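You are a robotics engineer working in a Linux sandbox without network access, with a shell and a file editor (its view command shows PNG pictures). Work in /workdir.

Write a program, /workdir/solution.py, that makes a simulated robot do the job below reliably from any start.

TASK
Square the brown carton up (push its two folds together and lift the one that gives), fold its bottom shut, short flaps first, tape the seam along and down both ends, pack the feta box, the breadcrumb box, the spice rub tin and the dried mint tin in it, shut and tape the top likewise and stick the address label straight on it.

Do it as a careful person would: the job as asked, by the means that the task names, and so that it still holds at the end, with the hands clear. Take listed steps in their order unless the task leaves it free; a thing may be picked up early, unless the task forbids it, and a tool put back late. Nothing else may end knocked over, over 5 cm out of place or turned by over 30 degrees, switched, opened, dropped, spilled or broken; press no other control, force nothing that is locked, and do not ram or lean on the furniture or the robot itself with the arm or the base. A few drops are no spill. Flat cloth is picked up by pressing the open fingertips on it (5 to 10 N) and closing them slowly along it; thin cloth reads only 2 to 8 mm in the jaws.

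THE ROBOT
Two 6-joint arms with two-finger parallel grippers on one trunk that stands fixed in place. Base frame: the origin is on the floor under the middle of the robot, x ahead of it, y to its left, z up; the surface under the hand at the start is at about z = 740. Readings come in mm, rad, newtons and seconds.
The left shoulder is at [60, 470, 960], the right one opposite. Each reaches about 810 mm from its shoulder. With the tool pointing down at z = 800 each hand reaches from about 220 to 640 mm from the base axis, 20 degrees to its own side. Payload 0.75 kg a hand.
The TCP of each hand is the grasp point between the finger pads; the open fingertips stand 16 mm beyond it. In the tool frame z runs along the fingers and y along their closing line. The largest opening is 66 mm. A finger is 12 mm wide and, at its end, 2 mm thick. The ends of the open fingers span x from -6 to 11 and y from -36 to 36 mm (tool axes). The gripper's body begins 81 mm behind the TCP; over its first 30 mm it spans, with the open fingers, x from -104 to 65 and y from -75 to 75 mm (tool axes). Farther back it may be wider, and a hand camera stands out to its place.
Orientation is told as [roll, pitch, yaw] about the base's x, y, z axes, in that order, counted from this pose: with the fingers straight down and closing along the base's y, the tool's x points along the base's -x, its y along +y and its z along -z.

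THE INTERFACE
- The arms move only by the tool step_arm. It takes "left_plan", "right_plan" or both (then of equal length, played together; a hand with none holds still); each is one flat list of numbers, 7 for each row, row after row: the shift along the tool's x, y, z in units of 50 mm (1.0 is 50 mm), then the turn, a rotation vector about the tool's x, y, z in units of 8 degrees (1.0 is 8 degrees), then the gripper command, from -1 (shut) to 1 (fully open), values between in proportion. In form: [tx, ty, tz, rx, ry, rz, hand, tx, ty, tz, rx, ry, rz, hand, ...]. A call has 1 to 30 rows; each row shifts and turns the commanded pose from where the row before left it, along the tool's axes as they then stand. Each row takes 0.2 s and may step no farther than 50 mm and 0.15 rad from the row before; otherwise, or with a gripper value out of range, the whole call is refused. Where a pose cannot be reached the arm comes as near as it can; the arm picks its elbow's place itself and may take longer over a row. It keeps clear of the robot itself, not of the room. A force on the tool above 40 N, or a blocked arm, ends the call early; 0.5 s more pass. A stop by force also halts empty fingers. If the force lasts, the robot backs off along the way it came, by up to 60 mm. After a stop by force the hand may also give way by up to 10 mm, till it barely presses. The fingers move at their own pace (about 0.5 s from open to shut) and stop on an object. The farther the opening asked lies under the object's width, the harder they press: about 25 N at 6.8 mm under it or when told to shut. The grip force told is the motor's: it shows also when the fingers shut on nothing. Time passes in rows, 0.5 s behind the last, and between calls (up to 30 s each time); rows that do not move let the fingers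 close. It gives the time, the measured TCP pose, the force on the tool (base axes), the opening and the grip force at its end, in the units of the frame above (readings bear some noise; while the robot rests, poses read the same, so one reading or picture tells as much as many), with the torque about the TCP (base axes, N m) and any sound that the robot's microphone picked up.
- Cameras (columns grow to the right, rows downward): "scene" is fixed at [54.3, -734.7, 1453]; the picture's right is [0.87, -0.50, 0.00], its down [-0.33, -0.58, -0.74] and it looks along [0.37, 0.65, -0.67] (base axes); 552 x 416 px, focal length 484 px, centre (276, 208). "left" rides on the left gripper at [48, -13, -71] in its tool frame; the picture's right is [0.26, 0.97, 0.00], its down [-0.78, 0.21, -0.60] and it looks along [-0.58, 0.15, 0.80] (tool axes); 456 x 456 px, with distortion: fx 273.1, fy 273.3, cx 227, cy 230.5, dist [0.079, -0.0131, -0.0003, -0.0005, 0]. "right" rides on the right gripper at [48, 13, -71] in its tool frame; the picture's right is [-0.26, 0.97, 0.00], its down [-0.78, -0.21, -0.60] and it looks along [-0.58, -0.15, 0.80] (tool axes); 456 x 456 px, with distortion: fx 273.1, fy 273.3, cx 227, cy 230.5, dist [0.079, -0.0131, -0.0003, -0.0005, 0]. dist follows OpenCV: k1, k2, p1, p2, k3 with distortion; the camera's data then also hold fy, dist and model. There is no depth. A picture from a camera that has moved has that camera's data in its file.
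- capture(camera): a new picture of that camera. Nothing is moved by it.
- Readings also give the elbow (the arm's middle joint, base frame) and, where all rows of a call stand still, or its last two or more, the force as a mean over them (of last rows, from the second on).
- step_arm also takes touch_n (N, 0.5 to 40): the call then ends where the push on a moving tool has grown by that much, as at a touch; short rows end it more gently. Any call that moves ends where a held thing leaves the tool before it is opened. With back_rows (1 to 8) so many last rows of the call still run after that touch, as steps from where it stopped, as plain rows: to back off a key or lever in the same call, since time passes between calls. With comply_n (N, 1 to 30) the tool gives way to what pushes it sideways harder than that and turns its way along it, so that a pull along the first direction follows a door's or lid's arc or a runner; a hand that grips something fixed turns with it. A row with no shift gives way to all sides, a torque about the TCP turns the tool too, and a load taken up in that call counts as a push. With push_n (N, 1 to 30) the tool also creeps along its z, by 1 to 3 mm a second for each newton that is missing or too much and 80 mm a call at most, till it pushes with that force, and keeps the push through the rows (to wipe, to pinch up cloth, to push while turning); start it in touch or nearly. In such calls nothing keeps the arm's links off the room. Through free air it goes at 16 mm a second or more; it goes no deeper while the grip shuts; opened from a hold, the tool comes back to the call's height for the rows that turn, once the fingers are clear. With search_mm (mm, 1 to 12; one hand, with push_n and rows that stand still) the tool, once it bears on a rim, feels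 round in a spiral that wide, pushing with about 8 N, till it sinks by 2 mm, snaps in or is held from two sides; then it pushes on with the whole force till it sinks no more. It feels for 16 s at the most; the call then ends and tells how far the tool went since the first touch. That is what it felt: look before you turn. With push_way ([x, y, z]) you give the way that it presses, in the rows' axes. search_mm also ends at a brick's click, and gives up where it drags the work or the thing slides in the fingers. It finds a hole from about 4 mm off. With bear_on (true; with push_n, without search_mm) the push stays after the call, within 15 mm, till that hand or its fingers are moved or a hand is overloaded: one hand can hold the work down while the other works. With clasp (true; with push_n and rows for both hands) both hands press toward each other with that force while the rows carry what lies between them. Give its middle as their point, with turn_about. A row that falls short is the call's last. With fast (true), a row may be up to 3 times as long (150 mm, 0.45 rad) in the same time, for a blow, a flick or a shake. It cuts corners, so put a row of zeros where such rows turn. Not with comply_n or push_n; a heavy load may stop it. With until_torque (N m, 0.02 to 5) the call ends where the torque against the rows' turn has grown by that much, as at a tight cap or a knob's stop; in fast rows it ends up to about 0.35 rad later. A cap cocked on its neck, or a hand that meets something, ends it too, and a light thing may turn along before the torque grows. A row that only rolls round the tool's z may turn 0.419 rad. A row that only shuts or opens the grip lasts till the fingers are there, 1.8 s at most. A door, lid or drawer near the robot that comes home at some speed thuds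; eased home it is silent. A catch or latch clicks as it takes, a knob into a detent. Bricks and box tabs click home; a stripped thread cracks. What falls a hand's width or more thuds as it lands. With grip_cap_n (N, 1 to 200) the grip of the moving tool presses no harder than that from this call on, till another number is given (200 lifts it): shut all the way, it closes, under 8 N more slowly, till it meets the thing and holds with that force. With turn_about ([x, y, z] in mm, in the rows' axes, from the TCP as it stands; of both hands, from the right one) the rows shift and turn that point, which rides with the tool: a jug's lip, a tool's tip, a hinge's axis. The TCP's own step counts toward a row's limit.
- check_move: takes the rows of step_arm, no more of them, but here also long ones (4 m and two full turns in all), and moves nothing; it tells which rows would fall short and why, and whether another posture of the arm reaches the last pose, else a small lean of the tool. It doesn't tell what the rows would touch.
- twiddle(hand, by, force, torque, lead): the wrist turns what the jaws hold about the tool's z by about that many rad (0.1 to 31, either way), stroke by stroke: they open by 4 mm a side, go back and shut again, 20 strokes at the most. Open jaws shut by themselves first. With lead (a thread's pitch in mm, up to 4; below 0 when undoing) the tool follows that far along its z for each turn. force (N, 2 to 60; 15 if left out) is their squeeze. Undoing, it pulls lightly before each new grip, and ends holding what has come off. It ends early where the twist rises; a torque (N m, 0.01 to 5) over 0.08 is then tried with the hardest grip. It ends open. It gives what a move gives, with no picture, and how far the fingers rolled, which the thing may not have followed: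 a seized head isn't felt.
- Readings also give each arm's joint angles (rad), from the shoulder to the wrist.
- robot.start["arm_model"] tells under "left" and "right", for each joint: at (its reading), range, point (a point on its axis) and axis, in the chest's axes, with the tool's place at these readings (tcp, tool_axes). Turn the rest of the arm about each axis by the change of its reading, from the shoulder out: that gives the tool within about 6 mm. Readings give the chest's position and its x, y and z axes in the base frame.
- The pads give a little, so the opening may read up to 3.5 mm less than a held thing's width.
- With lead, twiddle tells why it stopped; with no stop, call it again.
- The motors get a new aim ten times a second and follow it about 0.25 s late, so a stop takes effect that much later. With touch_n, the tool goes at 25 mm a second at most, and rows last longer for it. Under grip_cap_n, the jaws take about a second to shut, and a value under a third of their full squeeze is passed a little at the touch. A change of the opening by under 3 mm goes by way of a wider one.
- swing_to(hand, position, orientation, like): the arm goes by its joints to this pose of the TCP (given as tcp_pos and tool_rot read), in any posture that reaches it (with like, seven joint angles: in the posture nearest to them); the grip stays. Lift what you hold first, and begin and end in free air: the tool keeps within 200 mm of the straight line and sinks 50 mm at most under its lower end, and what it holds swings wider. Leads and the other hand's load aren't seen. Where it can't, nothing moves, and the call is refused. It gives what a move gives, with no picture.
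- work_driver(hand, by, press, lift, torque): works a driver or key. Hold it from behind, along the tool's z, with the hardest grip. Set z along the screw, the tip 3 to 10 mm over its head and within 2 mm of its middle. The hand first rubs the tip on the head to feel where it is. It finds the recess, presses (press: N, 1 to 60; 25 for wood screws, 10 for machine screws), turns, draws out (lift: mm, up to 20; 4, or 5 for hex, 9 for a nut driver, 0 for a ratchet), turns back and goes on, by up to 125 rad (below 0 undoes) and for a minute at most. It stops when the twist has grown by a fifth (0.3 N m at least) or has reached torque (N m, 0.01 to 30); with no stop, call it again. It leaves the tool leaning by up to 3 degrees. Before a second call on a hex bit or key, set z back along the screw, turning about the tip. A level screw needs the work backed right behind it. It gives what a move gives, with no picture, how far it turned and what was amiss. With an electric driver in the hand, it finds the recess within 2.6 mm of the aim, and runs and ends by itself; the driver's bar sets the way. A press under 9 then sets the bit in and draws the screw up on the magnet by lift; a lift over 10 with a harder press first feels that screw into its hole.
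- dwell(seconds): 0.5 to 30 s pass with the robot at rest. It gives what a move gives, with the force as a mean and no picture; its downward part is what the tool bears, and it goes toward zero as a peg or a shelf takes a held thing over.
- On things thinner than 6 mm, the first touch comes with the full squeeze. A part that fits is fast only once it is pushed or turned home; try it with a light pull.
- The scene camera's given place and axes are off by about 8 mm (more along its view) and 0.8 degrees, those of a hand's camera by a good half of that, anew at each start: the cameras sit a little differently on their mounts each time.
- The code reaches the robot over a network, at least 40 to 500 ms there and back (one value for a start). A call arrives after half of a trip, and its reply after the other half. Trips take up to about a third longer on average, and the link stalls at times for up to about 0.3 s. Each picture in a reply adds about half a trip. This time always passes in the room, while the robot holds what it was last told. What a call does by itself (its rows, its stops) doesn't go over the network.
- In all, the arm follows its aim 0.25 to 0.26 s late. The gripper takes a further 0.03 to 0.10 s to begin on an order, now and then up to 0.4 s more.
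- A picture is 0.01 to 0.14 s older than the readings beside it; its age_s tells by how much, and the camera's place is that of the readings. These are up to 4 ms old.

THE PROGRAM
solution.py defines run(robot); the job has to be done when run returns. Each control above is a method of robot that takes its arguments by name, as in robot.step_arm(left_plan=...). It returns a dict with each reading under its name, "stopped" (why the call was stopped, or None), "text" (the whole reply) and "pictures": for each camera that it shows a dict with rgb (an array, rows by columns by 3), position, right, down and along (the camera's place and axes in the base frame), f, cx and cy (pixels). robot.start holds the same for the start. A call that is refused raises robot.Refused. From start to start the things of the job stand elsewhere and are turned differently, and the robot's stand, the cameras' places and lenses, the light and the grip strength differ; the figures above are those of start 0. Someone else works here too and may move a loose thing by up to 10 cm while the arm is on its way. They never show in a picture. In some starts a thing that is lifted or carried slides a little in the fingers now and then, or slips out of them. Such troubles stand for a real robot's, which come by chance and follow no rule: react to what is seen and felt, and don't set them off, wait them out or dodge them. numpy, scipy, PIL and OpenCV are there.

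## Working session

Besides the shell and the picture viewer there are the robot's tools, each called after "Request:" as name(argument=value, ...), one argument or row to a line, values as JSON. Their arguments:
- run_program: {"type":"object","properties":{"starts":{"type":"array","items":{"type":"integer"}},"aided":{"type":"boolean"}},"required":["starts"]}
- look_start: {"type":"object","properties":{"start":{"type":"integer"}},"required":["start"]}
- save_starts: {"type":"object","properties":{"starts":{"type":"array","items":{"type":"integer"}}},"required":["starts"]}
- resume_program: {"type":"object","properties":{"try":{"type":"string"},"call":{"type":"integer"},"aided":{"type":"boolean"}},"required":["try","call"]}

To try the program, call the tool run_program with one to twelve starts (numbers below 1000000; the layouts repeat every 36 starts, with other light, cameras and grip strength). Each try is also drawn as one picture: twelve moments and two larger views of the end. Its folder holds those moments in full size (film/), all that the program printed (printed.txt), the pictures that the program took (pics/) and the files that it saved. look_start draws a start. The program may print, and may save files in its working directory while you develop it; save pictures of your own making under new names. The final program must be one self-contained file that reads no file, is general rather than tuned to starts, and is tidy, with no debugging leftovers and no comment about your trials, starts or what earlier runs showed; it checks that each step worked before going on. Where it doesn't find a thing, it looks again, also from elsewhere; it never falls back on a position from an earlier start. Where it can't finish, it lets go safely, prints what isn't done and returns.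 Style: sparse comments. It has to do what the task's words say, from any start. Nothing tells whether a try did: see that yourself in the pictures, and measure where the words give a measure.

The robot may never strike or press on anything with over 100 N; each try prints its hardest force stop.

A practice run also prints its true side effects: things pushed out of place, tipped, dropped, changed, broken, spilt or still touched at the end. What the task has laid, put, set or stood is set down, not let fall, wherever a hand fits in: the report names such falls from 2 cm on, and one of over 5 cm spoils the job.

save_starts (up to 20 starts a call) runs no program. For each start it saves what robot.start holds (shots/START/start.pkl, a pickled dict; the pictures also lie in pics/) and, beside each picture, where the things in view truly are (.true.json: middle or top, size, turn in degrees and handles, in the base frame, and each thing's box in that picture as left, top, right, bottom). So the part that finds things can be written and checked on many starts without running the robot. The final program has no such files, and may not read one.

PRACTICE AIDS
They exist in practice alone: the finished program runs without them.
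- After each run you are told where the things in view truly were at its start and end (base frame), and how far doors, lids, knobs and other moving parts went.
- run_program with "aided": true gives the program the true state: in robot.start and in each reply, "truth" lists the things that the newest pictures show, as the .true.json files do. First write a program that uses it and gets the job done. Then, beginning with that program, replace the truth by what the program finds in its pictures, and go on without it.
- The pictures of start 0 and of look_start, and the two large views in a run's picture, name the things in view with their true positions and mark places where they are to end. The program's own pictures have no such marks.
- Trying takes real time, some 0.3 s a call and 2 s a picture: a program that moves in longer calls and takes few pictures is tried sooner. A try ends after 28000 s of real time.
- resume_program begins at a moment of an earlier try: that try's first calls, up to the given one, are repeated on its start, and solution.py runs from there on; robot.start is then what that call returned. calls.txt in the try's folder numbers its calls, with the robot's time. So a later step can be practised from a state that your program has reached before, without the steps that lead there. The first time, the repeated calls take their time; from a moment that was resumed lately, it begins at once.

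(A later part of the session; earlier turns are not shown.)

```bash
cd /workdir; cat src/rig.py
```

```text
class Failed(Exception):
    pass


class NoRoom(Failed):
    pass


class Stopped(Failed):
    """A move ended early: by force, by a blocked arm, or because the load left the hand."""


# Degrees a joint trails its aim: per N m of weight, for friction, for friction per N m, and per N m of push.
SAG = A([0, 0.193, 0.064, 0.575, 0.047, 0])
DRAG = A([0.15, 0.49, 0.108, 0.066, 0.197, 0.18])
DRAG_LOAD = A([0, 0.082, 0.077, 0.267, 0.2, 0])
YIELD = A([0.36, 0.25, 0.22, 0.58, 0.6, 0])
ROW_TURN = math.radians(8)
SLACK = np.zeros(3)
PARKED = np.radians([15, -8, 92, 0, 96, 15])
Stop = collections.namedtuple('Stop', 'p R grip push', defaults=(None, SLACK))


def at(point, R, grip=None, push=SLACK, tip=TIP):
    """The stop that has the fingertips at the point, pushing with so many newtons."""
    return Stop(A(point, float) - R @ tip, R, grip, push)


def interpolate(last, groups, speed, turn):
    """Even steps through groups of stops that are reached together."""
    for group in groups:
        group = [b if b.grip is not None else b._replace(grip=a.grip) for a, b in zip(last, (Stop(*g) for g in group))]
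        steps = [(b.p - a.p, rotvec(a.R.T @ b.R), b.push - a.push) for a, b in zip(last, group)]
        need = max(max(np.linalg.norm(d) / speed, math.degrees(np.linalg.norm(v)) / turn, np.linalg.norm(f) / 5) for d, v, f in steps)
        n = max(1, math.ceil(need - 1e-3))
        for t in np.arange(1, n + 1) / n:
            yield [Stop(a.p + d * t, a.R @ from_rotvec(v * t), b.grip, a.push + f * t) for a, b, (d, v, f) in zip(last, group, steps)]
        last = group


def told_pose(reply, hand):
    return A(reply[hand + '_tcp_pos'], float), Rot.from_euler('xyz', reply[hand + '_tool_rot']).as_matrix() @ DOWN


class Arm:
    """Joint angles here are true ones: the readings plus the calibrated offsets."""

    def __init__(self, hand, reply):
        self.hand = hand
        self.offset, self.mount, self.stand = np.zeros(6), np.zeros(6), np.zeros(3)
        self.way, self.trim = np.zeros(6), np.zeros(6)
        self.grip, self.push = 1.0, SLACK
        self.unload()
        self.read(reply)
        self.halt(reply)

    def halt(self, reply):
        self.aim, self.goal, self.push, self.synced = told_pose(reply, self.hand), self.q, SLACK, False

    def unload(self):
        self.load, self.held, self.tip = None, np.zeros((0, 3)), TIP

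    def read(self, reply):
        self.reading = np.delete(A(reply[self.hand + '_joint angles'], float), 2)
        self.force = A(reply[self.hand + '_contact_force'], float)
        self.opening = reply[self.hand + '_opening']

    @property
    def q(self):
        return self.reading + self.offset

    def place(self, q):
        p, R = chain(self.hand, q)[:2]
        return p + self.stand, R

    @property
    def pose(self):
        return self.place(self.q)

    @property
    def target(self):
        return self.place(self.goal)

    @property
    def miss(self):
        return self.pose[0] - self.target[0]

    def solve(self, p, R, near=None):
        near = self.goal if near is None else near
        qs = [q for q in postures(self.hand, p - self.stand, R) if slack(q - self.offset) > 0]
        return min(qs, key=lambda q: np.abs(q - near).sum()) if qs else None

    def lead(self, q):
        p, R, P, axes = chain(self.hand, q)
        masses = [((P[1] + P[2]) / 2, 0.8, 2), ((P[2] + P[3]) / 2, 0.9, 3), (P[3] + R[:, 2] * 80, 0.9, 6)]
        if self.load is not None:
            masses.append((p + R @ self.load[1], self.load[0], 6))
        g = np.zeros(6)
        for c, m, n in masses:
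            r = c - P[:n]
            g[:n] += 0.00981 * m * (r[:, 1] * axes[:n, 0] - r[:, 0] * axes[:n, 1])
        push = np.cross(axes, p + R @ self.tip - P) @ self.push / 1000
        return np.radians(SAG * g + YIELD * push + self.way * (DRAG + DRAG_LOAD * np.abs(g)))

    def row(self, q, grip, push):
        step = q - self.goal
        self.way = np.clip(self.way + step / 0.001, -1, 1)
        self.trim *= np.exp(-np.abs(step).max() / 0.5)
        self.goal, self.grip, self.push = q, grip, push
        p, R = chain(self.hand, q - self.offset + self.lead(q) + self.trim)[:2]
        p0, R0 = self.aim
        shift, turn = R0.T @ (p - p0), rotvec(R0.T @ R)
        k = min(1.0, 49.0 / (np.linalg.norm(shift) + 1e-9), 0.147 / (np.linalg.norm(turn) + 1e-9))
        self.aim = p0 + R0 @ shift * k, R0 @ from_rotvec(turn * k)
        return [*(shift * k / 50), *(turn * k / ROW_TURN), grip]

    def wait(self, rows=1):
        return [(self.goal, self.grip, self.push)] * rows

    def here(self):
        return Stop(*self.target, self.grip, self.push)

    def line(self, stops, speed=25.0, turn=6.0):
        """Rows (joints, grip, push) through the stops, at mm and degrees a row."""
        return self.rows([stop for stop, in interpolate([self.here()], [[s] for s in stops], speed, turn)])

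    def rows(self, stops):
        q, rows = self.goal, []
        for stop in stops:
            q, last = self.solve(stop.p, stop.R, q), q
            if q is None or np.abs(q - last).max() > 0.7:
                raise Failed(f'the {self.hand} arm cannot reach {np.round(stop.p)}')
            rows.append((q, stop.grip, stop.push))
        return rows

    def ease(self, q):
        """Degrees to spare before a joint's stop, a stretched elbow or a straight wrist."""
        return math.degrees(min(slack(q - self.offset), q[2] - 0.4, abs(q[4]) - 0.08))

    def follow(self, stops):
        """An easy way through the stops, if it can be in the present posture; as its ease and its joint sets."""
        first = Stop(*stops[0])
        path = [first] + [s for s, in interpolate([first], [[s] for s in stops[1:]], 35, 12)]
        best = -99.0, None
        for q in sorted(postures(self.hand, first.p - self.stand, first.R), key=lambda q: np.abs(q - self.goal).sum()):
            qs = [q]
            for stop in path:
                q = self.solve(stop.p, stop.R, q)
                if q is None or np.abs(q - qs[-1]).max() > 0.9:
                    break
                qs.append(q)
            else:
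                ease = min(map(self.ease, qs[1:]))
                if best[0] < min(ease, 10.5):
                    best = ease, [(q, stop.grip) for q, stop in zip(qs[1:], path)]
        return best

    def swing(self, stations, speed=36.0, grip=None):
        """Rows that go by the joints through the given postures."""
        q, rows = self.goal, []
        for q1 in stations:
            poses = [chain(self.hand, q + (q1 - q) * t)[:2] for t in np.linspace(0, 1, 7)]
            need = max(max(np.linalg.norm(a[0] - b[0]) / speed, np.linalg.norm(rotvec(a[1].T @ b[1])) / (speed / 290))
                       for a, b in zip(poses, poses[1:]))
            n = max(1, math.ceil(max(6 * need, np.abs(q1 - q).max() / 0.16)))
            rows += [(q + (q1 - q) * t, self.grip if grip is None else grip, SLACK) for t in np.arange(1, n + 1) / n]
            q = q1
        return rows

    def camera(self, shot):
        """True place and axes of the hand camera for a shot (joint readings, told place, told axes)."""
        reading, place, axes = shot
        p0, R0 = chain(self.hand, reading)[:2]
        p, R = self.place(reading + self.offset)
        return p + R @ (R0.T @ (place - p0) + self.mount[:3]), R @ from_rotvec(self.mount[3:]) @ R0.T @ axes


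class Rig:
    def __init__(self, robot):
        self.robot = robot
        self.left, self.right = Arm('left', robot.start), Arm('right', robot.start)
        self.arms = {'left': self.left, 'right': self.right}
        self.reply = robot.start
        self.world, self.heard = {}, []

    def call(self, name, **args):
        try:
            reply = getattr(self.robot, name)(**args)
        except self.robot.Refused as why:
            self.halt()
            raise Failed(f'the robot refused: {why}') from None
        self.heard += str(reply.get('heard', '')).replace(',', ' ').split()
        if 'left_tcp_pos' in reply:
            self.reply = reply
            for arm in self.arms.values():
                arm.read(reply)
        return reply

    def halt(self):
        for arm in self.arms.values():
            arm.halt(self.reply)

    def play(self, plans, rest=0):
        """Runs {arm: rows} together."""
        n = max(len(rows) for rows in plans.values()) + rest
        for start in range(0, n, 30):
            args = {}
            for arm, rows in plans.items():
                part = [rows[min(i, len(rows) - 1)] for i in range(start, min(start + 30, n))]
                args[arm.hand + '_plan'] = [float(x) for row in part for x in arm.row(*row)]
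            stopped = self.call('step_arm', **args)['stopped']
            if stopped:
                self.halt()
                raise Stopped(stopped)
            if any(arm.load and arm.opening < 12 for arm in plans):
                raise Stopped('the load has left the hand')

    def swing_to(self, arm, q):
        """A move through free air that also fixes where the robot's aim lies."""
        arm.way, arm.trim, arm.goal, arm.push, arm.synced = np.sign(q - arm.goal), np.zeros(6), q, SLACK, True
        told = q - arm.offset + arm.lead(q)
        arm.aim = p, R = chain(arm.hand, told)[:2]
        stopped = self.call('swing_to', hand=arm.hand, position=p.tolist(), like=np.insert(told, 2, 0).tolist(),
                            orientation=Rot.from_matrix(R @ DOWN).as_euler('xyz').tolist())['stopped']
        if stopped:
            self.halt()
            raise Stopped(stopped)

    def go(self, arm, *points, speed=25.0, turn=6.0, rest=0):
        self.play({arm: arm.line(points, speed, turn)}, rest)

    def both(self, pairs, speed=25.0, turn=6.0, rest=0):
        """Takes the hands together through pairs of stops (left, right)."""
        left, right = zip(*interpolate([self.left.here(), self.right.here()], pairs, speed, turn))
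        self.play({self.left: self.left.rows(left), self.right: self.right.rows(right)}, rest)

    def obstacles(self, *but):
        return [box for name, parts in self.world.items() if name not in but for box in parts]

    def room(self, arm, way, but=()):
        """Least clearance along a way of (joints, grip) from the table, the things and the other arm."""
        other = self.right if arm is self.left else self.left
        boxes = self.obstacles(*but)
        if 'arm' not in but:
            boxes += arm_shape(other, other.goal, other.grip)[0]
        points = np.vstack([arm_shape(arm, q, arm.grip if grip is None else grip)[1] for q, grip, *_ in way])
        return min(clearance(points, boxes), 1e3 if 'table' in but else points[:, 2].min() - TABLE)

    def rate(self, arm, stops, but, floor=-99.0):
        """The lesser of ease and room along the stops, and the posture to begin in."""
        ease, way = arm.follow(stops)
        return (min(ease, self.room(arm, way, but)), way[0][0]) if way and ease > floor else (-99.0, None)

    def choose(self, arm, options, but=('carton', 'table', 'arm'), enough=12.0):
        """The first of the {option: stops} with ease and room to spare, else the best; and its first posture."""
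        best = -99.0, None, None
        for option, stops in options.items():
            score, q = self.rate(arm, stops, but, best[0])
            if score > best[0]:
                best = score, option, q
            if best[0] >= enough:
                break
        if best[0] < -6:
            raise NoRoom(f'the {arm.hand} arm finds no room to work')
        return best[1:]

    def routes(self, arm, q):
        """Lists of postures that lead to q, the plainest first."""
        def raised(q, by):
            p, R = arm.place(q)
            inward = unit((shoulder(arm.hand) - p) * [1, 1, 0])
            ups = (arm.solve(p + EZ * by + inward * k, R, q) for k in (0, 40, 90))
            return [up for up in ups if by and up is not None and np.abs(up - q).max() < 1.2][:1]

        for a, b, parked in ((0, 0, 0), (0, 90, 0), (90, 0, 0), (90, 90, 0), (180, 180, 0), (0, 0, 1), (120, 120, 1)):
            yield raised(arm.goal, a) + [PARKED] * parked + raised(q, b) + [q]
        dice = np.random.default_rng(0)
        for k in range(70):
            via = arm.goal + (q - arm.goal) * dice.random(6) + dice.normal([0, -0.35, 0, 0, 0, 0], [0.1, 0.2, 0.25, 0.2, 0.3, 0.2])
            yield raised(arm.goal, 60 * (k % 3)) + [np.clip(via, Q_LO + 0.15, Q_HI - 0.15)] + raised(q, 70 * (k % 2)) + [q]

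    def travel(self, arm, q, grip=None, speed=36.0, but=(), rest=0):
        """Goes to a posture by the joints, over whatever is in the way."""
        grip = arm.grip if grip is None else grip
        if np.abs(q - arm.goal).max() < 1e-4 and grip == arm.grip:
            return
        need = min(25.0, self.room(arm, [(arm.goal, arm.grip), (q, grip)], but) - 3)
        best = -1e3, None
        for route in self.routes(arm, q):
            rows = arm.swing(route, speed, grip)
            best = max(best, (self.room(arm, rows[::2], but), rows), key=lambda pair: pair[0])
            if best[0] >= need:
                break
        if best[0] < min(need, 0) - 5:
            raise NoRoom(f'the {arm.hand} arm finds no free way')
        self.play({arm: best[1]}, rest)
        if not arm.synced or np.abs(arm.q - q).max() > 0.3:
            self.swing_to(arm, q)

    def settle(self, *arms, tolerance=1.2):
        """Trims the aim until the free hands stand where they should."""
        for _ in range(3):
            off = [a for a in arms if np.linalg.norm(a.miss) > tolerance]
            if not off:
                return
            for arm in off:
                miss = arm.goal - arm.q
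                back = (miss * arm.way < 0) & (np.abs(miss) > 0.0015)
                arm.trim += np.where(back, 0.3, 1.0) * miss
                arm.way = np.where(back, np.sign(miss), arm.way)
            self.play({arm: arm.wait() for arm in off})

    def fingers(self, arm, opening, rest=1):
        self.play({arm: [(arm.goal, grip_for(opening), arm.push)]}, rest)

    def look(self, arm):
        view = View(self.call('capture', camera=arm.hand)['pictures'][arm.hand])
        view.arm, view.shot = arm, (arm.reading, view.p, view.R)
        view.p, view.R = arm.camera(view.shot)
        return view


def grip_for(opening):
    return float(np.clip(opening / 33.0 - 1, -1, 1))


def camera_frame(hand):
    s = SIDE[hand]
    right = unit([-0.26 * s, 0.97, 0])
    along = A([-0.58, -0.15 * s, 0.80])
    along = unit(along - right * (along @ right))
    return A([48.0, 13.0 * s, -71.0]), np.column_stack([right, np.cross(along, right), along])


def withdraw(rig, arm, shift):
    p, R = arm.target
    rig.go(arm, Stop(p + unit(shift) * 10, R), Stop(p + shift, R), speed=15)


def back_off(rig):
    """Takes the empty hands away from whatever they are near."""
    for arm in rig.arms.values():
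        if arm.load and arm.opening < 12:
            arm.unload()
            arm.grip = 1.0
        for back, up in ((35, 70), (15, 45), (30, 10)):
            if arm.load is None and rig.room(arm, [(arm.q, arm.grip)], ['arm']) < 30:
                with contextlib.suppress(Failed):
                    withdraw(rig, arm, EZ * up - arm.target[1][:, 2] * back)
                    break


@contextlib.contextmanager
def recovering(rig):
    try:
        yield
    except Failed as trouble:
        print(f'Trouble: {trouble}')
        back_off(rig)
```

```bash
cd /workdir; cat src/calib.py src/see.py
```

```text
ERROR_SPREAD = np.r_[np.radians([1.2, 0.4, 0.5, 2.5, 1.5, 3.0]), [4.0] * 3, np.radians([0.45] * 3), [1.0, 1.0, 2.0]]


def finger_mask(view):
    """255 where the open fingers leave the picture free."""
    dark = (cv2.blur(view.rgb, (3, 3)).max(2) < 75).astype(np.uint8)
    dark[:150] = 0
    dark = cv2.morphologyEx(dark, cv2.MORPH_OPEN, np.ones((9, 9)))
    _, parts = cv2.connectedComponents(dark)
    border = np.unique(np.r_[parts[:, 0], parts[:, -1], parts[-1]])
    return np.where(np.isin(parts, border[border > 0]), 0, 255).astype(np.uint8)


TOPS = {'blue': 784.0, 'yellow': 788.0, 'red': 786.0, 'green': 790.0, 'white': 815.0}


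def colours(view):
    hue, sat, val = cv2.split(cv2.cvtColor(cv2.blur(view.rgb, (2, 2)), cv2.COLOR_RGB2HSV).astype(int))
    lit = val > 50
    return {'white': (sat < 45) & (val > 170),
            'blue': lit & (hue > 98) & (hue < 125) & (sat > 80),
            'yellow': lit & (hue >= 20) & (hue < 32) & (sat > 150),
            'red': lit & ((hue < 6) | (hue > 172)) & (sat > 110),
            'green': lit & (hue > 45) & (hue < 85) & (sat > 70)}


def level_features(view):
    """SIFT features of the picture as laid onto the level of the goods."""
    scale, level, corner = 0.9, 775.0, A([220.0, -700.0])
    grid = np.stack(np.meshgrid(np.arange(620), np.arange(1330)), -1) * scale + corner
    P = np.dstack([grid, np.full(grid.shape[:2], level)])
    uv = view.project(P).astype(np.float32)
    flat = cv2.remap(cv2.cvtColor(view.rgb, cv2.COLOR_RGB2GRAY), uv, None, cv2.INTER_CUBIC)
    free = cv2.remap(finger_mask(view), uv, None, cv2.INTER_NEAREST)
    free[((P - view.p) @ view.R[:, 2] < 50) | (np.linalg.norm(P - view.p, axis=2) > 620)] = 0
    keys, codes = cv2.SIFT_create(1500, contrastThreshold=0.015).detectAndCompute(flat, cv2.erode(free, np.ones((17, 17))))
    if len(keys) < 10:
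        return None
    xy = A([k.pt for k in keys]) * scale + corner
    rays = (np.column_stack([xy, np.full(len(xy), level)]) - view.p) @ view.R
    at = np.clip(view.project(np.column_stack([xy, np.full(len(xy), level)])).astype(int), 0, view.w - 1)
    height = np.full(len(xy), np.nan)
    for name, mask in colours(view).items():
        if name in TOPS:
            height[cv2.blur(mask.astype(np.float32), (15, 15))[at[:, 1], at[:, 0]] > 0.35] = TOPS[name]
    return dict(xy=xy, height=height, seen=rays[:, :2] / rays[:, 2:], codes=codes, angle=A([k.angle for k in keys]))


def feature_tracks(features):
    parent = {}

    def root(a):
        while parent.setdefault(a, a) != a:
            a = parent[a]
        return a

    matcher = cv2.BFMatcher()
    for i, a in enumerate(features):
        for j, b in enumerate(features[:i]):
            if a is None or b is None:
                continue
            pairs = A([(m.queryIdx, m.trainIdx) for m, n in matcher.knnMatch(a['codes'], b['codes'], 2)
                       if m.distance < 0.75 * n.distance], int).reshape(-1, 2)
            near = np.linalg.norm(a['xy'][pairs[:, 0]] - b['xy'][pairs[:, 1]], axis=1) < 120
            upright = np.abs((a['angle'][pairs[:, 0]] - b['angle'][pairs[:, 1]] + 180) % 360 - 180) < 25
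            pairs = pairs[near & upright]
            if len(pairs) < 12:
                continue
            _, good = cv2.findEssentialMat(a['seen'][pairs[:, 0]], b['seen'][pairs[:, 1]], np.eye(3), cv2.RANSAC, 0.99, 0.004)
            if good is not None and good.sum() >= 10:
                for m, n in pairs[good.ravel() > 0]:
                    parent[root((i, m))] = root((j, n))
    groups = {}
    for key in list(parent):
        groups.setdefault(root(key), []).append(key)
    return [g for g in groups.values() if len({i for i, _ in g}) == len(g) > 1]


def camera_jacobian(view):
    """How the camera's place and turn change with the arm's 15 errors."""
    _, R, P, axes = chain(view.arm.hand, view.shot[0] + view.arm.offset)
    J = np.zeros((6, 15))
    J[:3, :6], J[3:, :6] = np.cross(axes, view.p - view.arm.stand - P).T, axes.T
    J[:3, 6:9] = J[3:, 9:12] = R
    J[:3, 12:] = np.eye(3)
    return J


def adjust(arms, views, features):
    """Fits joint offsets and camera mounts to the features; returns the errors' covariance."""
    tracks = feature_tracks(features)
    if len(tracks) < 30:
        return np.diag(np.tile(ERROR_SPREAD, 2) ** 2)
    cam = A([i for g in tracks for i, _ in g])
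    point = A([k for k, g in enumerate(tracks) for _ in g])
    seen = A([features[i]['seen'][m] for g in tracks for i, m in g])
    X = A([[*np.mean([features[i]['xy'][m] for i, m in g], 0), 770.0] for g in tracks])
    height = A([np.median([features[i]['height'][m] for i, m in g]) for g in tracks])
    prior = np.tile(ERROR_SPREAD, 2) ** -2.0
    for scale in (30, 20, 10, 6, 4, 3, 2, 1.5, 1, 1, 0.7, 0.7, 0.6, 0.6):
        JV = np.zeros((len(views), 6, 30))
        for k, view in enumerate(views):
            first = 15 * arms.index(view.arm)
            JV[k, :, first:first + 15] = camera_jacobian(view)
        R, w = A([v.R for v in views])[cam], X[point] - A([v.p for v in views])[cam]
        Y = np.einsum('nij,ni->nj', R, w)
        Y[:, 2] = np.maximum(Y[:, 2], 30)
        miss = (Y[:, :2] / Y[:, 2:] - seen) * 273
        JX = np.zeros((len(cam), 2, 3))
        JX[:, 0, 0] = JX[:, 1, 1] = 1 / Y[:, 2]
        JX[:, :, 2] = -Y[:, :2] / Y[:, 2:] ** 2
        weight = 2 / np.sqrt(1 + (miss ** 2).sum(1) / scale ** 2)
        JX = 273 * weight[:, None, None] * JX @ R.transpose(0, 2, 1)
        JE = np.concatenate([-JX, np.cross(JX, w[:, None])], 2) @ JV[cam]
        miss *= weight[:, None]
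        V, W, g = np.tile(np.eye(3) * 1e-4, (len(X), 1, 1)), np.zeros((len(X), 30, 3)), np.zeros((len(X), 3))
        np.add.at(V, point, JX.transpose(0, 2, 1) @ JX)
        np.add.at(W, point, JE.transpose(0, 2, 1) @ JX)
        np.add.at(g, point, np.einsum('nij,ni->nj', JX, miss))
        if scale < 3:
            above = np.nan_to_num(X[:, 2] - height, nan=1e3)
            firm = 1.5 / (1 + (above / (3 * scale)) ** 2) ** 2
            V[:, 2, 2] += firm
            g[:, 2] += firm * above
        Vi = np.linalg.inv(V)
        errors = np.concatenate([np.r_[a.offset, a.mount, a.stand] for a in arms])
        H = np.einsum('nia,nib->ab', JE, JE) - np.einsum('nak,nbk->ab', W @ Vi, W) + np.diag(prior)
        step = -np.linalg.solve(H, np.einsum('nia,ni->a', JE, miss) - np.einsum('nak,nk->a', W @ Vi, g) + prior * errors)
        X -= np.einsum('nij,nj->ni', Vi, g + np.einsum('nak,a->nk', W, step))
        for arm, e in zip(arms, (errors + step).reshape(2, 15)):
            arm.goal = arm.goal + e[:6] - arm.offset
            arm.offset, arm.mount, arm.stand = e[:6], e[6:12], e[12:]
        for view in views:
            view.p, view.R = view.arm.camera(view.shot)
    return np.linalg.inv(H)


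SURVEY = {'left': [[36, 42, 50, 27, 95, 50], [19, 11, 94, 38, 62, 94], [43, 15, 95, 27, 37, 122],
                   [30, -31, 143, 61, 26, 66], [13, 35, 68, 44, 108, -9], [75, 0, 112, -40, 88, -19]],
          'right': [[27, 37, 57, 52, 84, 67], [39, 17, 79, 23, 47, 136], [62, 50, 33, 2, 63, 136],
                    [58, 23, 90, 44, 25, 50], [58, 38, 48, -25, 73, -81], [72, 45, 46, -34, 111, -21]]}


def calibrate(rig):
    """The hands look at the table from many postures; that tells where they truly are."""
    views = []
    rig.swing_to(rig.right, PARKED)
    rig.swing_to(rig.left, np.radians(SURVEY['left'][0]))
    for arm in (rig.left, rig.right):
        for k, posture in enumerate(SURVEY[arm.hand]):
            plans = {arm: arm.swing([np.radians(posture)], speed=42)}
            if k == 0 and arm is rig.right:
                plans[rig.left] = rig.left.swing([PARKED], speed=42)
                plans[arm] = arm.wait(4) + plans[arm]
            rig.play(plans, rest=1)
            views.append(rig.look(arm))
    adjust([rig.left, rig.right], views, [level_features(v) for v in views])
    return views
def look_at(rig, arm, target, distance, options):
    """A picture of the target, clear of the fingers, from the first good (lean, heading, roll)."""
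    sight = camera_frame(arm.hand)[0] + unit([-0.33, -0.08 * SIDE[arm.hand], 0.94]) * distance
    poses = {(k, h, roll): lean(k, heading(h), roll) for k, h, roll in options}
    ways = {option: [Stop(target - R @ sight, R, 1.0)] * 2 for option, R in poses.items()}
    rig.travel(arm, rig.choose(arm, ways, (), enough=15)[1], 1.0, speed=42, rest=1)
    return rig.look(arm)


def placed_at(points, poses):
    """The points, turned and shifted by each of the poses (x, y, degrees)."""
    poses = np.asarray(poses, float)
    poses = poses.reshape(poses.shape[:-1] + (1,) * (points.ndim - 1) + (3,))
    c, s = np.cos(np.radians(poses[..., 2])), np.sin(np.radians(poses[..., 2]))
    x, y, z = np.moveaxis(points, -1, 0)
    return np.stack(np.broadcast_arrays(poses[..., 0] + c * x - s * y, poses[..., 1] + s * x + c * y, z), -1)


def pose_grid(pose, reach, step):
    lines = [c + np.arange(-(r // s), r // s + 1) * s for c, r, s in zip(pose, reach, step)]
    return np.stack(np.meshgrid(*lines), -1).reshape(-1, 3)


def climb(score, pose, step, rounds):
    """The best pose nearby and its score, by ever smaller steps."""
    step = A(step, float)
    for _ in range(rounds):
        for _ in range(12):
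            poses = np.vstack([pose, pose_grid(pose, step, step + (step == 0))])
            scores = score(poses)
            pose = poses[scores.argmax()]
            if scores.argmax() == 0:
                break
        step /= 2
    return pose, scores.max()


@functools.lru_cache(16)
def edge_maps(view, spread):
    """How much more than its surroundings each pixel looks like an edge, for eight directions."""
    light = np.log(cv2.GaussianBlur(view.rgb.astype(np.float32), (0, 0), 0.9) + 12)
    gx, gy = cv2.Sobel(light, -1, 1, 0) / 8, cv2.Sobel(light, -1, 0, 1) / 8
    steps = [np.linalg.norm(gy * math.cos(a) - gx * math.sin(a), axis=2) for a in np.arange(8) * math.pi / 8]
    free = cv2.erode(finger_mask(view), np.ones((9 + spread,) * 2), borderValue=0) > 0
    maps = []
    for across, along in zip(steps, steps[4:] + steps[:4]):
        edge = np.maximum(across - 0.7 * along, 0)
        edge = cv2.dilate(edge / (edge + 0.035), np.ones((spread, spread)))
        maps.append((edge - cv2.blur(edge, (25 + 2 * spread,) * 2)) * free)
    return A(maps)


def edge_score(views, lines, poses, spread=1, gap=9.0):
    """How well the lines (pairs of points) lie on edges in the pictures, for each pose."""
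    pieces = [np.linspace(a, b, 2 + int(np.linalg.norm(b - a) / gap)) for a, b in lines]
    first = np.concatenate([np.arange(len(p)) < len(p) - 1 for p in pieces]).nonzero()[0]
    P, total, seen = placed_at(np.vstack(pieces), poses), 0.0, 0.0
    for view in views:
        uv = view.project(P)
        (du, dv), (u, v) = np.moveaxis(uv[:, first + 1] - uv[:, first], -1, 0), np.moveaxis(uv[:, first + 1] + uv[:, first], -1, 0) / 2
        way = np.round(np.arctan2(dv, du) * 8 / math.pi) % 8
        found = map_coordinates(edge_maps(view, spread), [way, v, u], order=int(spread == 1))
        total, seen = total + found.sum(1), seen + (found != 0).sum(1)
    return total / np.maximum(seen, len(first) * (0.4 + 0.3 * len(views)))


def fit_edges(views, lines, guess, reach):
    """The pose within reach of the guess at which the lines fit best, and its score."""
    size = max(4, round(max(reach[:2]) / 16))
    poses = pose_grid(guess, reach, (size, size, size / 2))
    coarse = np.concatenate([edge_score(views, lines, part, size | 1, 22) for part in np.array_split(poses, 1 + len(poses) // 3000)])
    fits = []
    for _ in range(6):
        best = poses[coarse.argmax()]
        coarse[(np.abs(poses - best) <= (2 * size, 2 * size, size)).all(1)] = -1
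        best = climb(lambda p: edge_score(views, lines, p, 3), best, (3, 3, 1.5), 1)[0]
        fits.append(climb(lambda p: edge_score(views, lines, p), best, (1.5, 1.5, 0.8), 3))
    return max(fits, key=lambda fit: fit[1])


def sleeve_lines(angle):
    """The edges that show while the lying carton's walls stand at the angle."""
    rise = 160 * A([math.cos(math.radians(angle)), 0, math.sin(math.radians(angle))])
    left, foot = A([-196, 0, TABLE + 6]), A([36, 0, TABLE + 6])
    top, right = left + rise + 2 * EZ, foot + rise + EZ
    rims = [(left, top), (top, right)] + [(foot, right)] * (angle > 20)
    lines = [[a + unit(b - a) * 4 + 130.5 * k * EY, b - unit(b - a) * 4 + 130.5 * k * EY] for a, b in rims for k in (-1, 1)]
    lines += [[p - 48 * EY, p + 48 * EY] for p in [left, right] + [top] * (angle > 20) + [foot - 5 * EZ] * (angle > 60)]
    slots = [left + 3 * EX, right - 3 * EX, top + 4 * EX, top - unit(rise) * 2]
    return A(lines + [[p + 55 * k * EY, p + 126 * k * EY] for p in slots for k in (-1, 1)])


def flap_lines(level, long, sign, angle):
    half, hinge, z = (112, 81, level + 4) if long else (76, 116, level)
    root, tip = [A([sign * (hinge - r * math.sin(math.radians(angle))), 0, z + r * math.cos(math.radians(angle))]) for r in (12, 80)]
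    lines = A([[tip - half * EY, tip + half * EY]] + [[root + k * half * EY, tip + k * half * EY] for k in (-1, 1)])
    return lines[..., [1, 0, 2]] if long else lines


def carton_lines(z, short, long):
    """The edges of the standing carton that show from above: its rim at level z, its flaps at these angles."""
    lines = [[(118 * i, 83 * j, z - 90), (118 * i, 83 * j, z - 4)] for i in (-1, 1) for j in (-1, 1)]
    for sign, a, b in zip((-1, 1), short, long):
        lines += list(flap_lines(z, False, sign, a)) if a < 75 else [[(117 * sign, -80, z + 5), (117 * sign, 80, z + 5)]]
        lines += list(flap_lines(z, True, sign, b)) if b < 75 else []
        lines += [] if -20 < b < 30 else [[(-114, 82.5 * sign, z + 6), (114, 82.5 * sign, z + 6)]]
    return A(lines)


@functools.lru_cache(64)
def tint(view, colour):
    """1 where the picture has the colour, -1 where it hasn't, 0 behind the fingers or in glare."""
    rgb = cv2.blur(view.rgb, (3, 3))
    hue, sat, val = cv2.split(cv2.cvtColor(rgb, cv2.COLOR_RGB2HSV).astype(int))
    chroma = np.ptp(rgb, axis=2)
    wood = np.median(np.r_[hue[(hue > 12) & (hue < 20) & (sat > 70) & (val > 100)], [16] * 3000])
    mask = {'blue': (hue > 98) & (hue < 125) & (chroma > 16) & ((sat > 45) | (val > 130)),
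            'yellow': (hue > wood + 2) & (hue < 33) & (chroma > 55) & (sat > 90),
            'red': ((hue < 8) | (hue > 170)) & (chroma > 35) & (sat > 70),
            'green': (hue > 33) & (hue < 88) & (chroma > 14),
            'white': (val > 150) & (sat < 72)}[colour].astype(np.uint8)
    mask = cv2.morphologyEx(cv2.morphologyEx(mask, cv2.MORPH_OPEN, np.ones((3, 3))), cv2.MORPH_CLOSE, np.ones((7, 7)))
    for patch in cv2.findContours(mask, cv2.RETR_EXTERNAL, cv2.CHAIN_APPROX_SIMPLE)[0]:
        hull = cv2.convexHull(patch)
        if colour != 'white' and cv2.contourArea(patch) > 0.6 * cv2.contourArea(hull):
            cv2.fillConvexPoly(mask, hull, 1)
    known = (cv2.erode(finger_mask(view), np.ones((5, 5))) > 0) & ((val < 240) | (sat > 90))
    return np.where(mask > 0, 1.0, -1.0 * known)


def patches(views, colour, level, near, reach):
    """Places on the level where patches of the colour lie, the largest first."""
    found = []
    for view in views:
        _, _, stats, middles = cv2.connectedComponentsWithStats((tint(view, colour) > 0).astype(np.uint8))
        for pixels, middle in zip(stats[1:, 4], middles[1:]):
            P = view.on_level(middle, level)[0]
            area = pixels * (np.linalg.norm(P - view.p) / view.f[0]) ** 2
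            if 500 < area < 16000 and (np.abs(P[:2] - near[:2]) < reach).all():
                found.append((-area, *P[:2]))
    places = []
    for _, x, y in sorted(found):
        if all(math.hypot(x - a, y - b) > 22 for a, b in places):
            places.append((x, y))
    return places[:8]


def covered(view, sums, solid, poses):
    """The sum over the solid's outline of the map whose running row sums are given."""
    uv = view.project(placed_at(solid, poses))
    ring = uv[:, cv2.convexHull(uv[0].astype(np.float32), returnPoints=False)[:, 0]]
    step = np.roll(ring, -1, 1) - ring
    u, v = np.moveaxis(ring[:, :, None] + step[:, :, None] * np.arange(0.05, 1, 0.1)[:, None], -1, 0)
    return (map_coordinates(sums, [v + 1, u + 0.5], order=1, mode='nearest').mean(2) * step[..., 1]).sum(1)


def prism(x, y, z, round_off=False):
    """Points round a block or an upright cylinder, and round a wider one."""
    a = np.radians(np.arange(0, 360, 20))
    ring = np.column_stack([np.cos(a), np.sin(a)]) if round_off else A([(1, 1), (1, -1), (-1, -1), (-1, 1)])
    middle, half = np.mean([x, y], 1), np.ptp([x, y], axis=1) / 2
    return [A([(*p, level) for p in middle + ring * (half + more) for level in z]) for more in (0, 9)]


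def fit_colour(views, colour, prisms, guesses, turn=12.0):
    """The pose at which the prisms best cover the colour and nothing else; and how well, up to 1."""
    maps = {view: [np.pad(m, 1).cumsum(1) for m in (tint(view, colour), np.abs(tint(view, colour)))] for view in views}
    best = None, 0.0
    for guess in map(A, guesses):
        areas = {}
        for view in views:
            outlines = [placed_at(outer, guess) for _, outer in prisms]
            if ((np.vstack(outlines) - view.p) @ view.R[:, 2]).min() > 25:
                area = sum(cv2.contourArea(cv2.convexHull(view.project(P).astype(np.float32))) for P in outlines)
                if sum(covered(view, maps[view][1], outer, [guess])[0] for _, outer in prisms) > 0.45 * area:
                    areas[view] = area

        def score(poses):
            return sum((2 * covered(view, maps[view][0], inner, poses) - covered(view, maps[view][0], outer, poses)) / area
                       for view, area in areas.items() for inner, outer in prisms) / len(areas)

        if areas:
            best = max(best, climb(score, guess, (8, 8, turn), 5), key=lambda fit: fit[1])
    return best
```

```bash
cd /workdir; cat src/things.py src/main.py src/dev.py
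```

```text
class Thing:
    """Something on the table. Its pose is x, y and the heading of its length; e and n are its level axes."""
    sure, period, height, half = 0.5, 360, 30.0, 50.0

    def __init__(self, name, pose):
        self.name, self.moved = name, 0.0
        self.place(pose)

    def place(self, pose):
        self.pose = A(pose, float)
        self.centre, self.turn = A([pose[0], pose[1], TABLE]), float(pose[2])
        self.e, self.n, self.axes = heading(self.turn), heading(self.turn + 90), rot(EZ, self.turn)

    def at(self, x, y, z):
        return self.centre + self.axes @ A([x, y, z])

    def solids(self, *spans):
        return [box.moved(self.at(0, 0, 0), self.axes) for box in spans]

    def sight(self, views, reach):
        """Takes the pose from the views if they show the thing within reach."""
        pose, score = self.find(views, reach)
        if score > self.sure:
            turn = wrap(pose[2] - self.turn, self.period)
            self.moved = math.dist(pose[:2], self.pose[:2]) + abs(math.radians(turn)) * self.half
            self.place([pose[0], pose[1], self.turn + turn])
        return score > self.sure


class Sleeve(Thing):
    """The carton before it stands up. x runs from the left fold to the right one, from its middle when flat."""
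    sure, half = 0.17, 150.0

    def __init__(self, pose, angle=0.0):
        super().__init__('carton', pose)
        self.angle = angle

    @property
    def height(self):
        return 10 + 160 * math.sin(math.radians(self.angle))

    def boxes(self):
        shift = 160 * math.cos(math.radians(self.angle))
        return self.solids(span((min(-198, shift - 198), max(40, shift + 38)), (-131, 131), (0, self.height)))

    def find(self, views, reach):
        if reach > 200:
            return fit_edges(views, sleeve_lines(self.angle), self.pose, (150, reach, 180))
        return fit_edges(views, sleeve_lines(self.angle), self.pose, (reach, reach, 8 + reach / 9))

    def gauge(self, views):
        """Finds how far the walls stand up, and where; returns how well that fits."""
        fits = {a: Sleeve(self.pose, a).find(views, 150) for a in (0, 18, 40, 65, 90)}
        rough = max(fits, key=lambda a: fits[a][1])
        fits = {a: Sleeve(fits[rough][0], a).find(views, 36) for a in range(rough - 12, rough + 13, 6) if 0 <= a <= 96}
        angle = max(fits, key=lambda a: fits[a][1])
        if fits[angle][1] > self.sure:
            self.angle = angle
            self.place(fits[angle][0])
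        return fits[angle][1]


RIM = {'bottom': 177.5, 'top': 100.5}
LID = 8.0
SPREAD = -52.0


class Carton(Thing):
    """x runs along the seam to the right, y across it, z up from the creases of the upper short flaps."""
    sure, period, half = 0.19, 180, 120.0

    def __init__(self, pose, side, short=0.0, long=0.0):
        super().__init__('carton', pose)
        self.side, self.height, self.short, self.long = side, RIM[side], [short] * 2, [long] * 2

    def at(self, x, y, z):
        return super().at(x, y, z + self.height)

    def block(self, above):
        return self.solids(span((-119, 119), (-84, 84), (-self.height, above)))

    def walls(self):
        walls = self.solids(*[span((-118, 118), (80 * k, 84 * k), (-self.height, 4)) for k in (-1, 1)],
                            *[span((115 * k, 119 * k), (-80, 80), (-self.height, 0)) for k in (-1, 1)])
        flap = span((-2, 2), (-80, 80), (0, 81))
        return walls + [flap.moved(self.at(117 * k, 0, 0), self.axes @ rot(EY, -k * a)) for k, a in zip((-1, 1), self.short)]

    def long_flaps(self):
        flap = span((-117, 117), (-2, 2), (0, 81))
        return [flap.moved(self.at(0, 82 * k, 4), self.axes @ rot(EX, k * a)) for k, a in zip((-1, 1), self.long)]

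    def boxes(self):
        return self.walls() + self.long_flaps()

    def find(self, views, reach):
        return fit_edges(views, carton_lines(TABLE + self.height, self.short, self.long), self.pose, (reach, reach, 8 + reach / 9))

    def flap_angle(self, views, long, sign):
        """90 if the flap doesn't stand out."""
        angles = np.arange(-90 if long else -30, 70, 3)
        scores = [edge_score(views, flap_lines(TABLE + self.height, long, sign, a), self.pose[None], 3)[0] for a in angles]
        return float(angles[np.argmax(scores)]) if max(scores) > 0.23 else 90.0

    def gauge(self, views):
        """Finds how the flaps stand, and the carton; returns how well that fits."""
        pose, score = self.find(views, 120)
        for short, long in ((0, 0), (0, SPREAD), (90, 0), (90, SPREAD), (90, 52), (90, 90)) if score < 0.24 else ():
            pose, score = max((pose, score), Carton(self.pose, self.side, short, long).find(views, 120), key=lambda fit: fit[1])
        if score > self.sure:
            self.place(pose)
            self.short, self.long = ([self.flap_angle(views, long, sign) for sign in (-1, 1)] for long in (False, True))
        return score


class Item(Thing):
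    """One of the goods; floor is the level that it stands on."""

    def __init__(self, name, colour, size):
        super().__init__(name, (400, 130, 0))
        self.colour, self.size, self.round, self.floor = colour, A(size, float), size[0] == size[1], BOARD
        self.period, self.half = 180, 0.0 if self.round else size[0] / 2

    @property
    def foot(self):
        return self.centre + EZ * (self.floor - TABLE)

    def boxes(self):
        return [Box(self.foot + EZ * self.size[2] / 2, self.axes, self.size)]

    def find(self, views, reach):
        a, b, height = self.size
        shape = [prism((-a / 2, a / 2), (-b / 2, b / 2), (self.floor, self.floor + height), self.round)]
        turns = [self.turn] if self.round else [self.turn, self.turn + 60, self.turn - 60]
        guesses = [(x, y, turn) for x, y in patches(views, self.colour, self.floor + 0.7 * height, self.pose, reach) for turn in turns]
        return fit_colour(views, self.colour, shape, guesses, 0 if self.round else 12)

    def headings(self):
        return [self.turn + k for k in (range(0, 360, 30) if self.round else (0, 180))]

    def hold(self, foot, toward, grip, height=0.0, force=0.0):
        """The hand's stop for the item at foot; grip is its lean and how far ahead of the middle it holds."""
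        return Stop(foot + EZ * (self.size[2] - 2 + height) + heading(toward) * grip[1], lean(grip[0], heading(toward)), None, -EZ * force)

    def way(self, foot, toward, grip, height=90):
        return [self.hold(foot, toward, grip, z)._replace(grip=1.0) for z in (height, 0)]


BOARD = 748.0
GOODS = [('feta box', 'blue', (85, 52, 36)), ('breadcrumb box', 'yellow', (90, 50, 40)),
         ('spice rub tin', 'red', (54, 54, 38)), ('dried mint tin', 'green', (50, 50, 42))]
ROLLER = A([141.0, -47.5, 0.0])
GUN_HOLD = A([-42.0, -16.5, -7.0])
GUN_GRIP = tool_axes([math.sin(math.radians(40)), 0, -math.cos(math.radians(40))], y=-EY)
GUN_PLAY = 0.002
GUN_SHAPE = [span((-18, 89), (-43, 63), (-29, 29)), span((-153, -18), (-28, -5), (-17, 17)), span((89, 153), (-60, -5), (-29, 29))]
GUN_RED = [prism((-153, -24), (-26.7, -6.3), (751, 787)), prism((-2, 73), (-27.5, 47.5), (795, 796), True)]


class Gun(Thing):
    """x runs from the handle to the roller, z through the roll; hold and grip are the hand's pose on it."""
    half = 100.0

    def __init__(self, pose=(450, -540, 0)):
        super().__init__('tape gun', pose)
        self.hold, self.grip, self.home = GUN_HOLD, GUN_GRIP, None

    def at(self, x, y, z):
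        return super().at(x, y, z + 29)

    def boxes(self):
        return self.solids(*GUN_SHAPE)

    def find(self, views, reach):
        hubs = patches(views, 'red', 797, self.pose, reach + 40)
        guesses = [(*(hub - rot(EZ, turn)[:2, :2] @ (35.5, 10)), turn) for hub in hubs for turn in range(-180, 180, 20)]
        return fit_colour(views, 'red', GUN_RED, guesses, 6)

    def over(self, height, force=0.0):
        return Stop(self.at(*self.hold) + EZ * height, self.axes @ self.grip, None, -EZ * force)

    def skewed(self, angle):
        """The gun turned about the place where it is held."""
        gun = Gun((*(self.at(*self.hold) - rot(EZ, self.turn + angle) @ self.hold)[:2], self.turn + angle))
        gun.hold, gun.grip = self.hold, self.grip
        return gun

    def correct(self, shift, droop):
        """Takes in that the roller lies so far along z, and that the nose has sunk by the angle."""
        back = rot(EY, -droop)
        self.hold, self.grip = ROLLER + back @ (self.hold - ROLLER - EZ * shift), back @ self.grip

    def load(self, arm):
        arm.load, arm.tip = (0.45, (A([10, 0, 0]) - self.hold) @ self.grip), (ROLLER - self.hold) @ self.grip
        arm.held = (np.vstack([box.edges(25) for box in GUN_SHAPE]) - self.hold) @ self.grip

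    def on(self, box, x, z, tilt, along=0.0, up=0.0):
        """The roller at x, z over the lid, the handle tilted ahead, pushing along the run and up."""
        ahead, g = -box.e, math.radians(tilt)
        down, side = -EZ * math.cos(g) - ahead * math.sin(g), np.cross(EZ, ahead)
        axes, push = np.column_stack([down, np.cross(side, down), side]), ahead * along + EZ * up
        twist = GUN_PLAY * np.cross(ROLLER - self.hold, push @ axes)[2]
        return Stop(box.at(x, 0, LID + z) + axes @ (self.hold - ROLLER), axes @ rot(EZ, twist) @ self.grip, None, push)

    def run(self, box, *points):
        return [self.on(box, *point) for point in points]


class Label(Thing):
    """It lies on its feeder, with the end that points to the robot standing out."""
    period = 180

    def __init__(self, pose=(590, 80, 0), height=75.0):
        super().__init__('address label', pose)
        self.height = height

    def boxes(self):
        return self.solids(span((-33, 85), (-60, 60), (0, 75)))

    def find(self, views, reach):
        level = TABLE + self.height
        guesses = [(x, y, self.turn + k) for x, y in patches(views, 'white', level, self.pose, reach) for k in (0, 60, -60)]
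        return fit_colour(views, 'white', [prism((-57, 57), (-38, 38), (level,))], guesses)


def leaflet_boxes(views):
    """The leaflet that leans behind the work, if it shows."""
    strip = [[A([(x, k * (210 + more), TABLE + 1.39 * max(x, 0)) for x in (-more, 70) for k in (-1, 1)]) for more in (0, 16)]]
    pose, score = fit_colour(views, 'white', strip, [(x, y, 0) for x in (630, 680, 730) for y in (-150, -270, -390)], 6)
    sheet = span((0, 10), (-215, 215), (0, 330))
    return [sheet.moved(A([*pose[:2], TABLE]), rot(EZ, pose[2]) @ rot(EY, 36))] if score > 0.3 else []


def views_of(rig, thing):
    """Pictures of the thing from one place after another."""
    near, far = sorted(rig.arms.values(), key=lambda arm: math.dist(shoulder(arm.hand), thing.centre))
    looks = [(near, 310, 0, 0, 0), (far, 330, 0, 0, 0), (near, 370, 50, 0, 0), (near, 370, -50, 0, 0),
             (near, 330, 0, 0, 150), (near, 330, 0, 0, -150), (near, 330, 0, 120, 0), (far, 400, 25, -100, 0)]
    for arm, distance, swing, x, y in looks:
        target = thing.centre + A([x, y, thing.height])
        toward = bearing(target - shoulder(arm.hand)) + swing
        options = [(k, toward + h, roll) for k in (28, 38, 18, 48, 58, 8) for h in (0, 20, -20) for roll in (0, 180)]
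        if arm.load is None:
            with contextlib.suppress(NoRoom):
                yield look_at(rig, arm, target, distance, options)


def locate(rig, thing, views=(), reach=120.0):
    """Finds the thing in the views, or else in more of them from elsewhere; returns them all."""
    views, more = list(views), views_of(rig, thing)
    while not (views and thing.sight(views, reach)):
        view = next(more, None)
        if view is None:
            raise Failed(f'the {thing.name} is not in sight')
        views.append(view)
        reach += 25 * (len(views) > 2)
    rig.world[thing.name] = thing.boxes()
    return views


def inspect(rig, *states):
    """Looks at the carton from two sides at least; returns the one of these states that it is in, and the views."""
    views, rig.world['carton'] = [], [box for state in states for box in state.boxes()]
    for view in views_of(rig, states[0]):
        views.append(view)
        if len(views) > 1:
            scores = [state.gauge(views) for state in states]
            best = states[np.argmax(scores)]
            if max(scores) > best.sure and best.sight(views, 12):
                rig.world['carton'] = best.boxes()
                return best, views
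    raise Failed('the carton is not in sight')


def confirm(rig, thing, arms, slack):
    """A last look before the hands close in."""
    views = [rig.look(arm) for arm in arms]
    if not thing.sight(views, 130):
        back_off(rig)
        locate(rig, thing)
        raise Failed(f'the {thing.name} did not show from close by')
    rig.world[thing.name] = thing.boxes()
    if thing.moved > slack:
        raise Failed(f'the {thing.name} has been moved')


def survey(rig):
    """Finds the carton, the goods, the tape gun and the label."""
    views = calibrate(rig)
    sleeve, goods, gun, label = Sleeve((440, -250, -90)), [Item(*data) for data in GOODS], Gun(), Label()
    for target, toward in (((640, -300), 15), ((440, -300), 25), ((440, -560), -10)):
        options = [(k, toward + h, 0) for k in (0, 10, 20) for h in (0, 20, -20)]
        views.append(look_at(rig, rig.right, A([*target, TABLE]), 370, options))
    rig.world['leaflet'] = leaflet_boxes(views)
    for thing, reach in [(item, 280) for item in goods] + [(label, 220), (gun, 260), (sleeve, 240)]:
        locate(rig, thing, views, reach)
    middle = np.mean([item.centre for item in goods], 0)
    rig.world['board'] = [span((-112, 112), (-112, 112), (0, 8)).moved(middle, goods[0].axes)]
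    return sleeve, goods, gun, label
class Job:
    def __init__(self, rig):
        self.rig, self.sleeve, self.box, self.goods, self.gun, self.label = rig, None, None, [], None, None

    def look_round(self):
        self.sleeve, self.goods, self.gun, self.label = survey(self.rig)

    def square(self):
        bring_gun(self.rig, self.gun, ASIDE)
        square_up(self.rig, self.sleeve)

    def stand(self):
        self.box = stand_up(self.rig, self.sleeve)

    def fold(self):
        fold_flaps(self.rig, self.box)

    def tape(self):
        tape_seam(self.rig, self.box, self.gun)

    def turn(self):
        self.box = turn_over(self.rig, self.box)
        open_wide(self.rig, self.box)

    def fill(self):
        pack_all(self.rig, self.box, self.goods)

    def address(self):
        stick_label(self.rig, self.box, self.label)

    def steps(self):
        return [('finding the things', self.look_round), ('squaring the carton up', self.square), ('standing it bottom up', self.stand),
                ('folding the bottom', self.fold), ('taping the bottom', self.tape), ('turning the carton over', self.turn),
                ('packing the goods', self.fill), ('folding the top', self.fold), ('taping the top', self.tape),
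                ('sticking the label on', self.address)]

    def clear_hands(self):
        rig = self.rig
        with contextlib.suppress(Failed):
            if rig.right.load and self.gun.name not in rig.world:
                lay_gun_down(rig, self.gun, self.gun.home)
            for arm, item in itertools.product(rig.arms.values(), self.goods):
                if arm.load and item.name not in rig.world:
                    set_down(rig, arm, item, item.foot, item.turn, item.grip)
        back_off(rig)
        for arm in rig.arms.values():
            with contextlib.suppress(Failed):
                rig.travel(arm, PARKED)


def run(robot):
    job = Job(Rig(robot))
    steps = job.steps()
    try:
        while steps:
            steps[0][1]()
            steps.pop(0)
    except Failed as reason:
        print(f'Stopped because {reason}. Not done: {", ".join(name for name, _ in steps)}.')
    job.clear_hands()
import pickle, time, os, sys, traceback
np.set_printoptions(suppress=True, linewidth=170, precision=2)
def dump(o):
    if isinstance(o, Box): return ('BOX', o.centre, o.axes, o.half*2)
    if isinstance(o, Thing): return ('THING', type(o).__name__, {k: x for k, x in o.__dict__.items()})
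    if isinstance(o, list): return [dump(x) for x in o]
    if isinstance(o, dict): return {k: dump(x) for k, x in o.items()}
    return o
def undump(o):
    if isinstance(o, tuple) and o and isinstance(o[0], str) and o[0] == 'BOX': return Box(*o[1:])
    if isinstance(o, tuple) and o and isinstance(o[0], str) and o[0] == 'THING':
        C = globals()[o[1]]; t = C.__new__(C); t.__dict__.update(o[2]); return t
    if isinstance(o, list): return [undump(x) for x in o]
    if isinstance(o, dict): return {k: undump(x) for k, x in o.items()}
    return o
class DevRig(Rig):
    checks = False
    def __init__(s, robot):
        Rig.__init__(s, robot); s.n = 0; s.log = []; s.views = []; s.truth = {}; s.note(robot.start)
    def note(s, o):
        for t in o.get('truth') or []: s.truth[t['name']] = t
    def call(s, name, **kw):
        s.n += 1
        o = Rig.call(s, name, **kw); s.note(o)
        f = sys._getframe(1); st = []
        while f and len(st) < 7: st.append(f.f_code.co_name); f = f.f_back
        who = [x for x in st if x not in ('play', 'go', 'both', 'settle', 'look', 'travel', 'fingers', 'swing_to', '<listcomp>', '<genexpr>', 'look_at', 'views_of', 'wrapper')][:1]
        s.log.append((s.n, name, kw, {k: v for k, v in o.items() if k != 'pictures'}, {h: dict(a.__dict__) for h, a in s.arms.items()}, who))
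        if o.get('stopped'): print(s.n, 'STOP', who, o['stopped'][:110])
        if o.get('heard') and set(str(o['heard']).replace(',', ' ').split()) - {'rip'}: print(s.n, 'SOUND', who, o['heard'])
        return o
    def look(s, arm):
        v = Rig.look(s, arm); s.keep(v, arm.hand); return v
    def keep(s, v, cam):
        v.n = s.n; s.views.append(dict(n=s.n, cam=cam, who=s.log[-1][5], view={k: x for k, x in v.__dict__.items() if k != 'arm'}, truth=s.log[-1][3].get('truth'), arms={h: dict(a.__dict__) for h, a in s.arms.items()}))
    def scene(s):
        v = View(s.call('capture', camera='scene')['pictures']['scene']); s.keep(v, 'scene'); return v
    def mark(s, job, k):
        pickle.dump(dict(n=s.n, step=k, truth=s.truth, world=dump(s.world), job=dump({a: b for a, b in job.__dict__.items() if a != 'rig'}), **{h: a.__dict__ for h, a in s.arms.items()}), open(f'ck_{k}.pkl', 'wb'))
    def restore(s, job, path):
        st = pickle.load(open(path, 'rb')); s.n = st['n']; s.truth = {**st['truth'], **s.truth}; s.world = undump(st['world']); job.__dict__.update(undump(st['job']))
        for h in SIDE: s.arms[h].__dict__.update(st[h])
        return st['step']
    def save(s):
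        pickle.dump(dict(log=s.log, views=s.views), open('log.pkl', 'wb'))
def true_pose(rig, thing):
    T = rig.truth; t = T.get({'carton': 'brown carton', 'tape gun': 'red tape gun'}.get(thing.name, thing.name))
    if isinstance(thing, Carton):
        T = {t['name'][13:]: t for t in rig.log[-1][3].get('truth') or [] if 'brown carton' in t['name']}
        for (a, b), w in itertools.product((('left', 'right'), ('front', 'back')), ('bottom', 'top')):
            if f'{a} {w} flap' in T and f'{b} {w} flap' in T:
                p, q = A(T[f'{a} {w} flap']['pivot']), A(T[f'{b} {w} flap']['pivot']); return A([*(p+q)[:2]/2, bearing(q-p)-(a == 'front')*90])
        return None
    if not t: return None
    if isinstance(thing, Sleeve): return A([*(A(t['centre'])+79*heading(t['yaw']))[:2], t['yaw']])
    return A([*t['centre'][:2], t['yaw']+90*(t['size'][0] < t['size'][1])])
def spy(rig):
    for C in (Sleeve, Carton, Item, Gun, Label):
        def wrapper(self, views, reach, find=C.find):
            r = find(self, views, reach); self.score = r[1]; return r
        C.find = wrapper
    def sight(self, views, reach, old=Thing.sight):
        ok = old(self, views, reach); t = true_pose(rig, self); e = None if t is None else self.pose-t
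        extra = [self.angle] if isinstance(self, Sleeve) else [self.short, self.long] if isinstance(self, Carton) else []
        if isinstance(self, (Sleeve, Carton)): extra += [round(x['now']) for n, x in sorted(rig.truth.items()) if 'now' in x and (getattr(self, 'side', 'right wall')) in n]
        print(rig.n, 'see' if ok else 'MISS', self.name, len(views), f'{self.score:.2f}', self.pose.round(), f'mv={self.moved:.0f}', '' if e is None else f'err={e[0]:.0f},{e[1]:.0f},{wrap(e[2], self.period) * bool(self.half):.1f}', *extra)
        return ok
    Thing.sight = sight
def run(robot):
    rig = DevRig(robot); job = Job(rig); spy(rig); first = 0; t0 = time.time()
    if globals().get('RESUME'): first = rig.restore(job, RESUME)
    try:
        for k, (name, step) in enumerate(job.steps()):
            if first <= k < globals().get('LAST', 99):
                globals().get('STEP', {}).get(k, lambda job: step())(job); rig.mark(job, k+1); print('DONE', k, name, 'call', rig.n, 't', round(rig.reply['time_s']), 'real', round(time.time()-t0))
    except Failed: traceback.print_exc(file=sys.stdout, limit=-3)
    except Exception: traceback.print_exc(file=sys.stdout, limit=-4); rig.save(); return
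    try:
        if not globals().get('STAY'): job.clear_hands()
    finally: rig.save()
```

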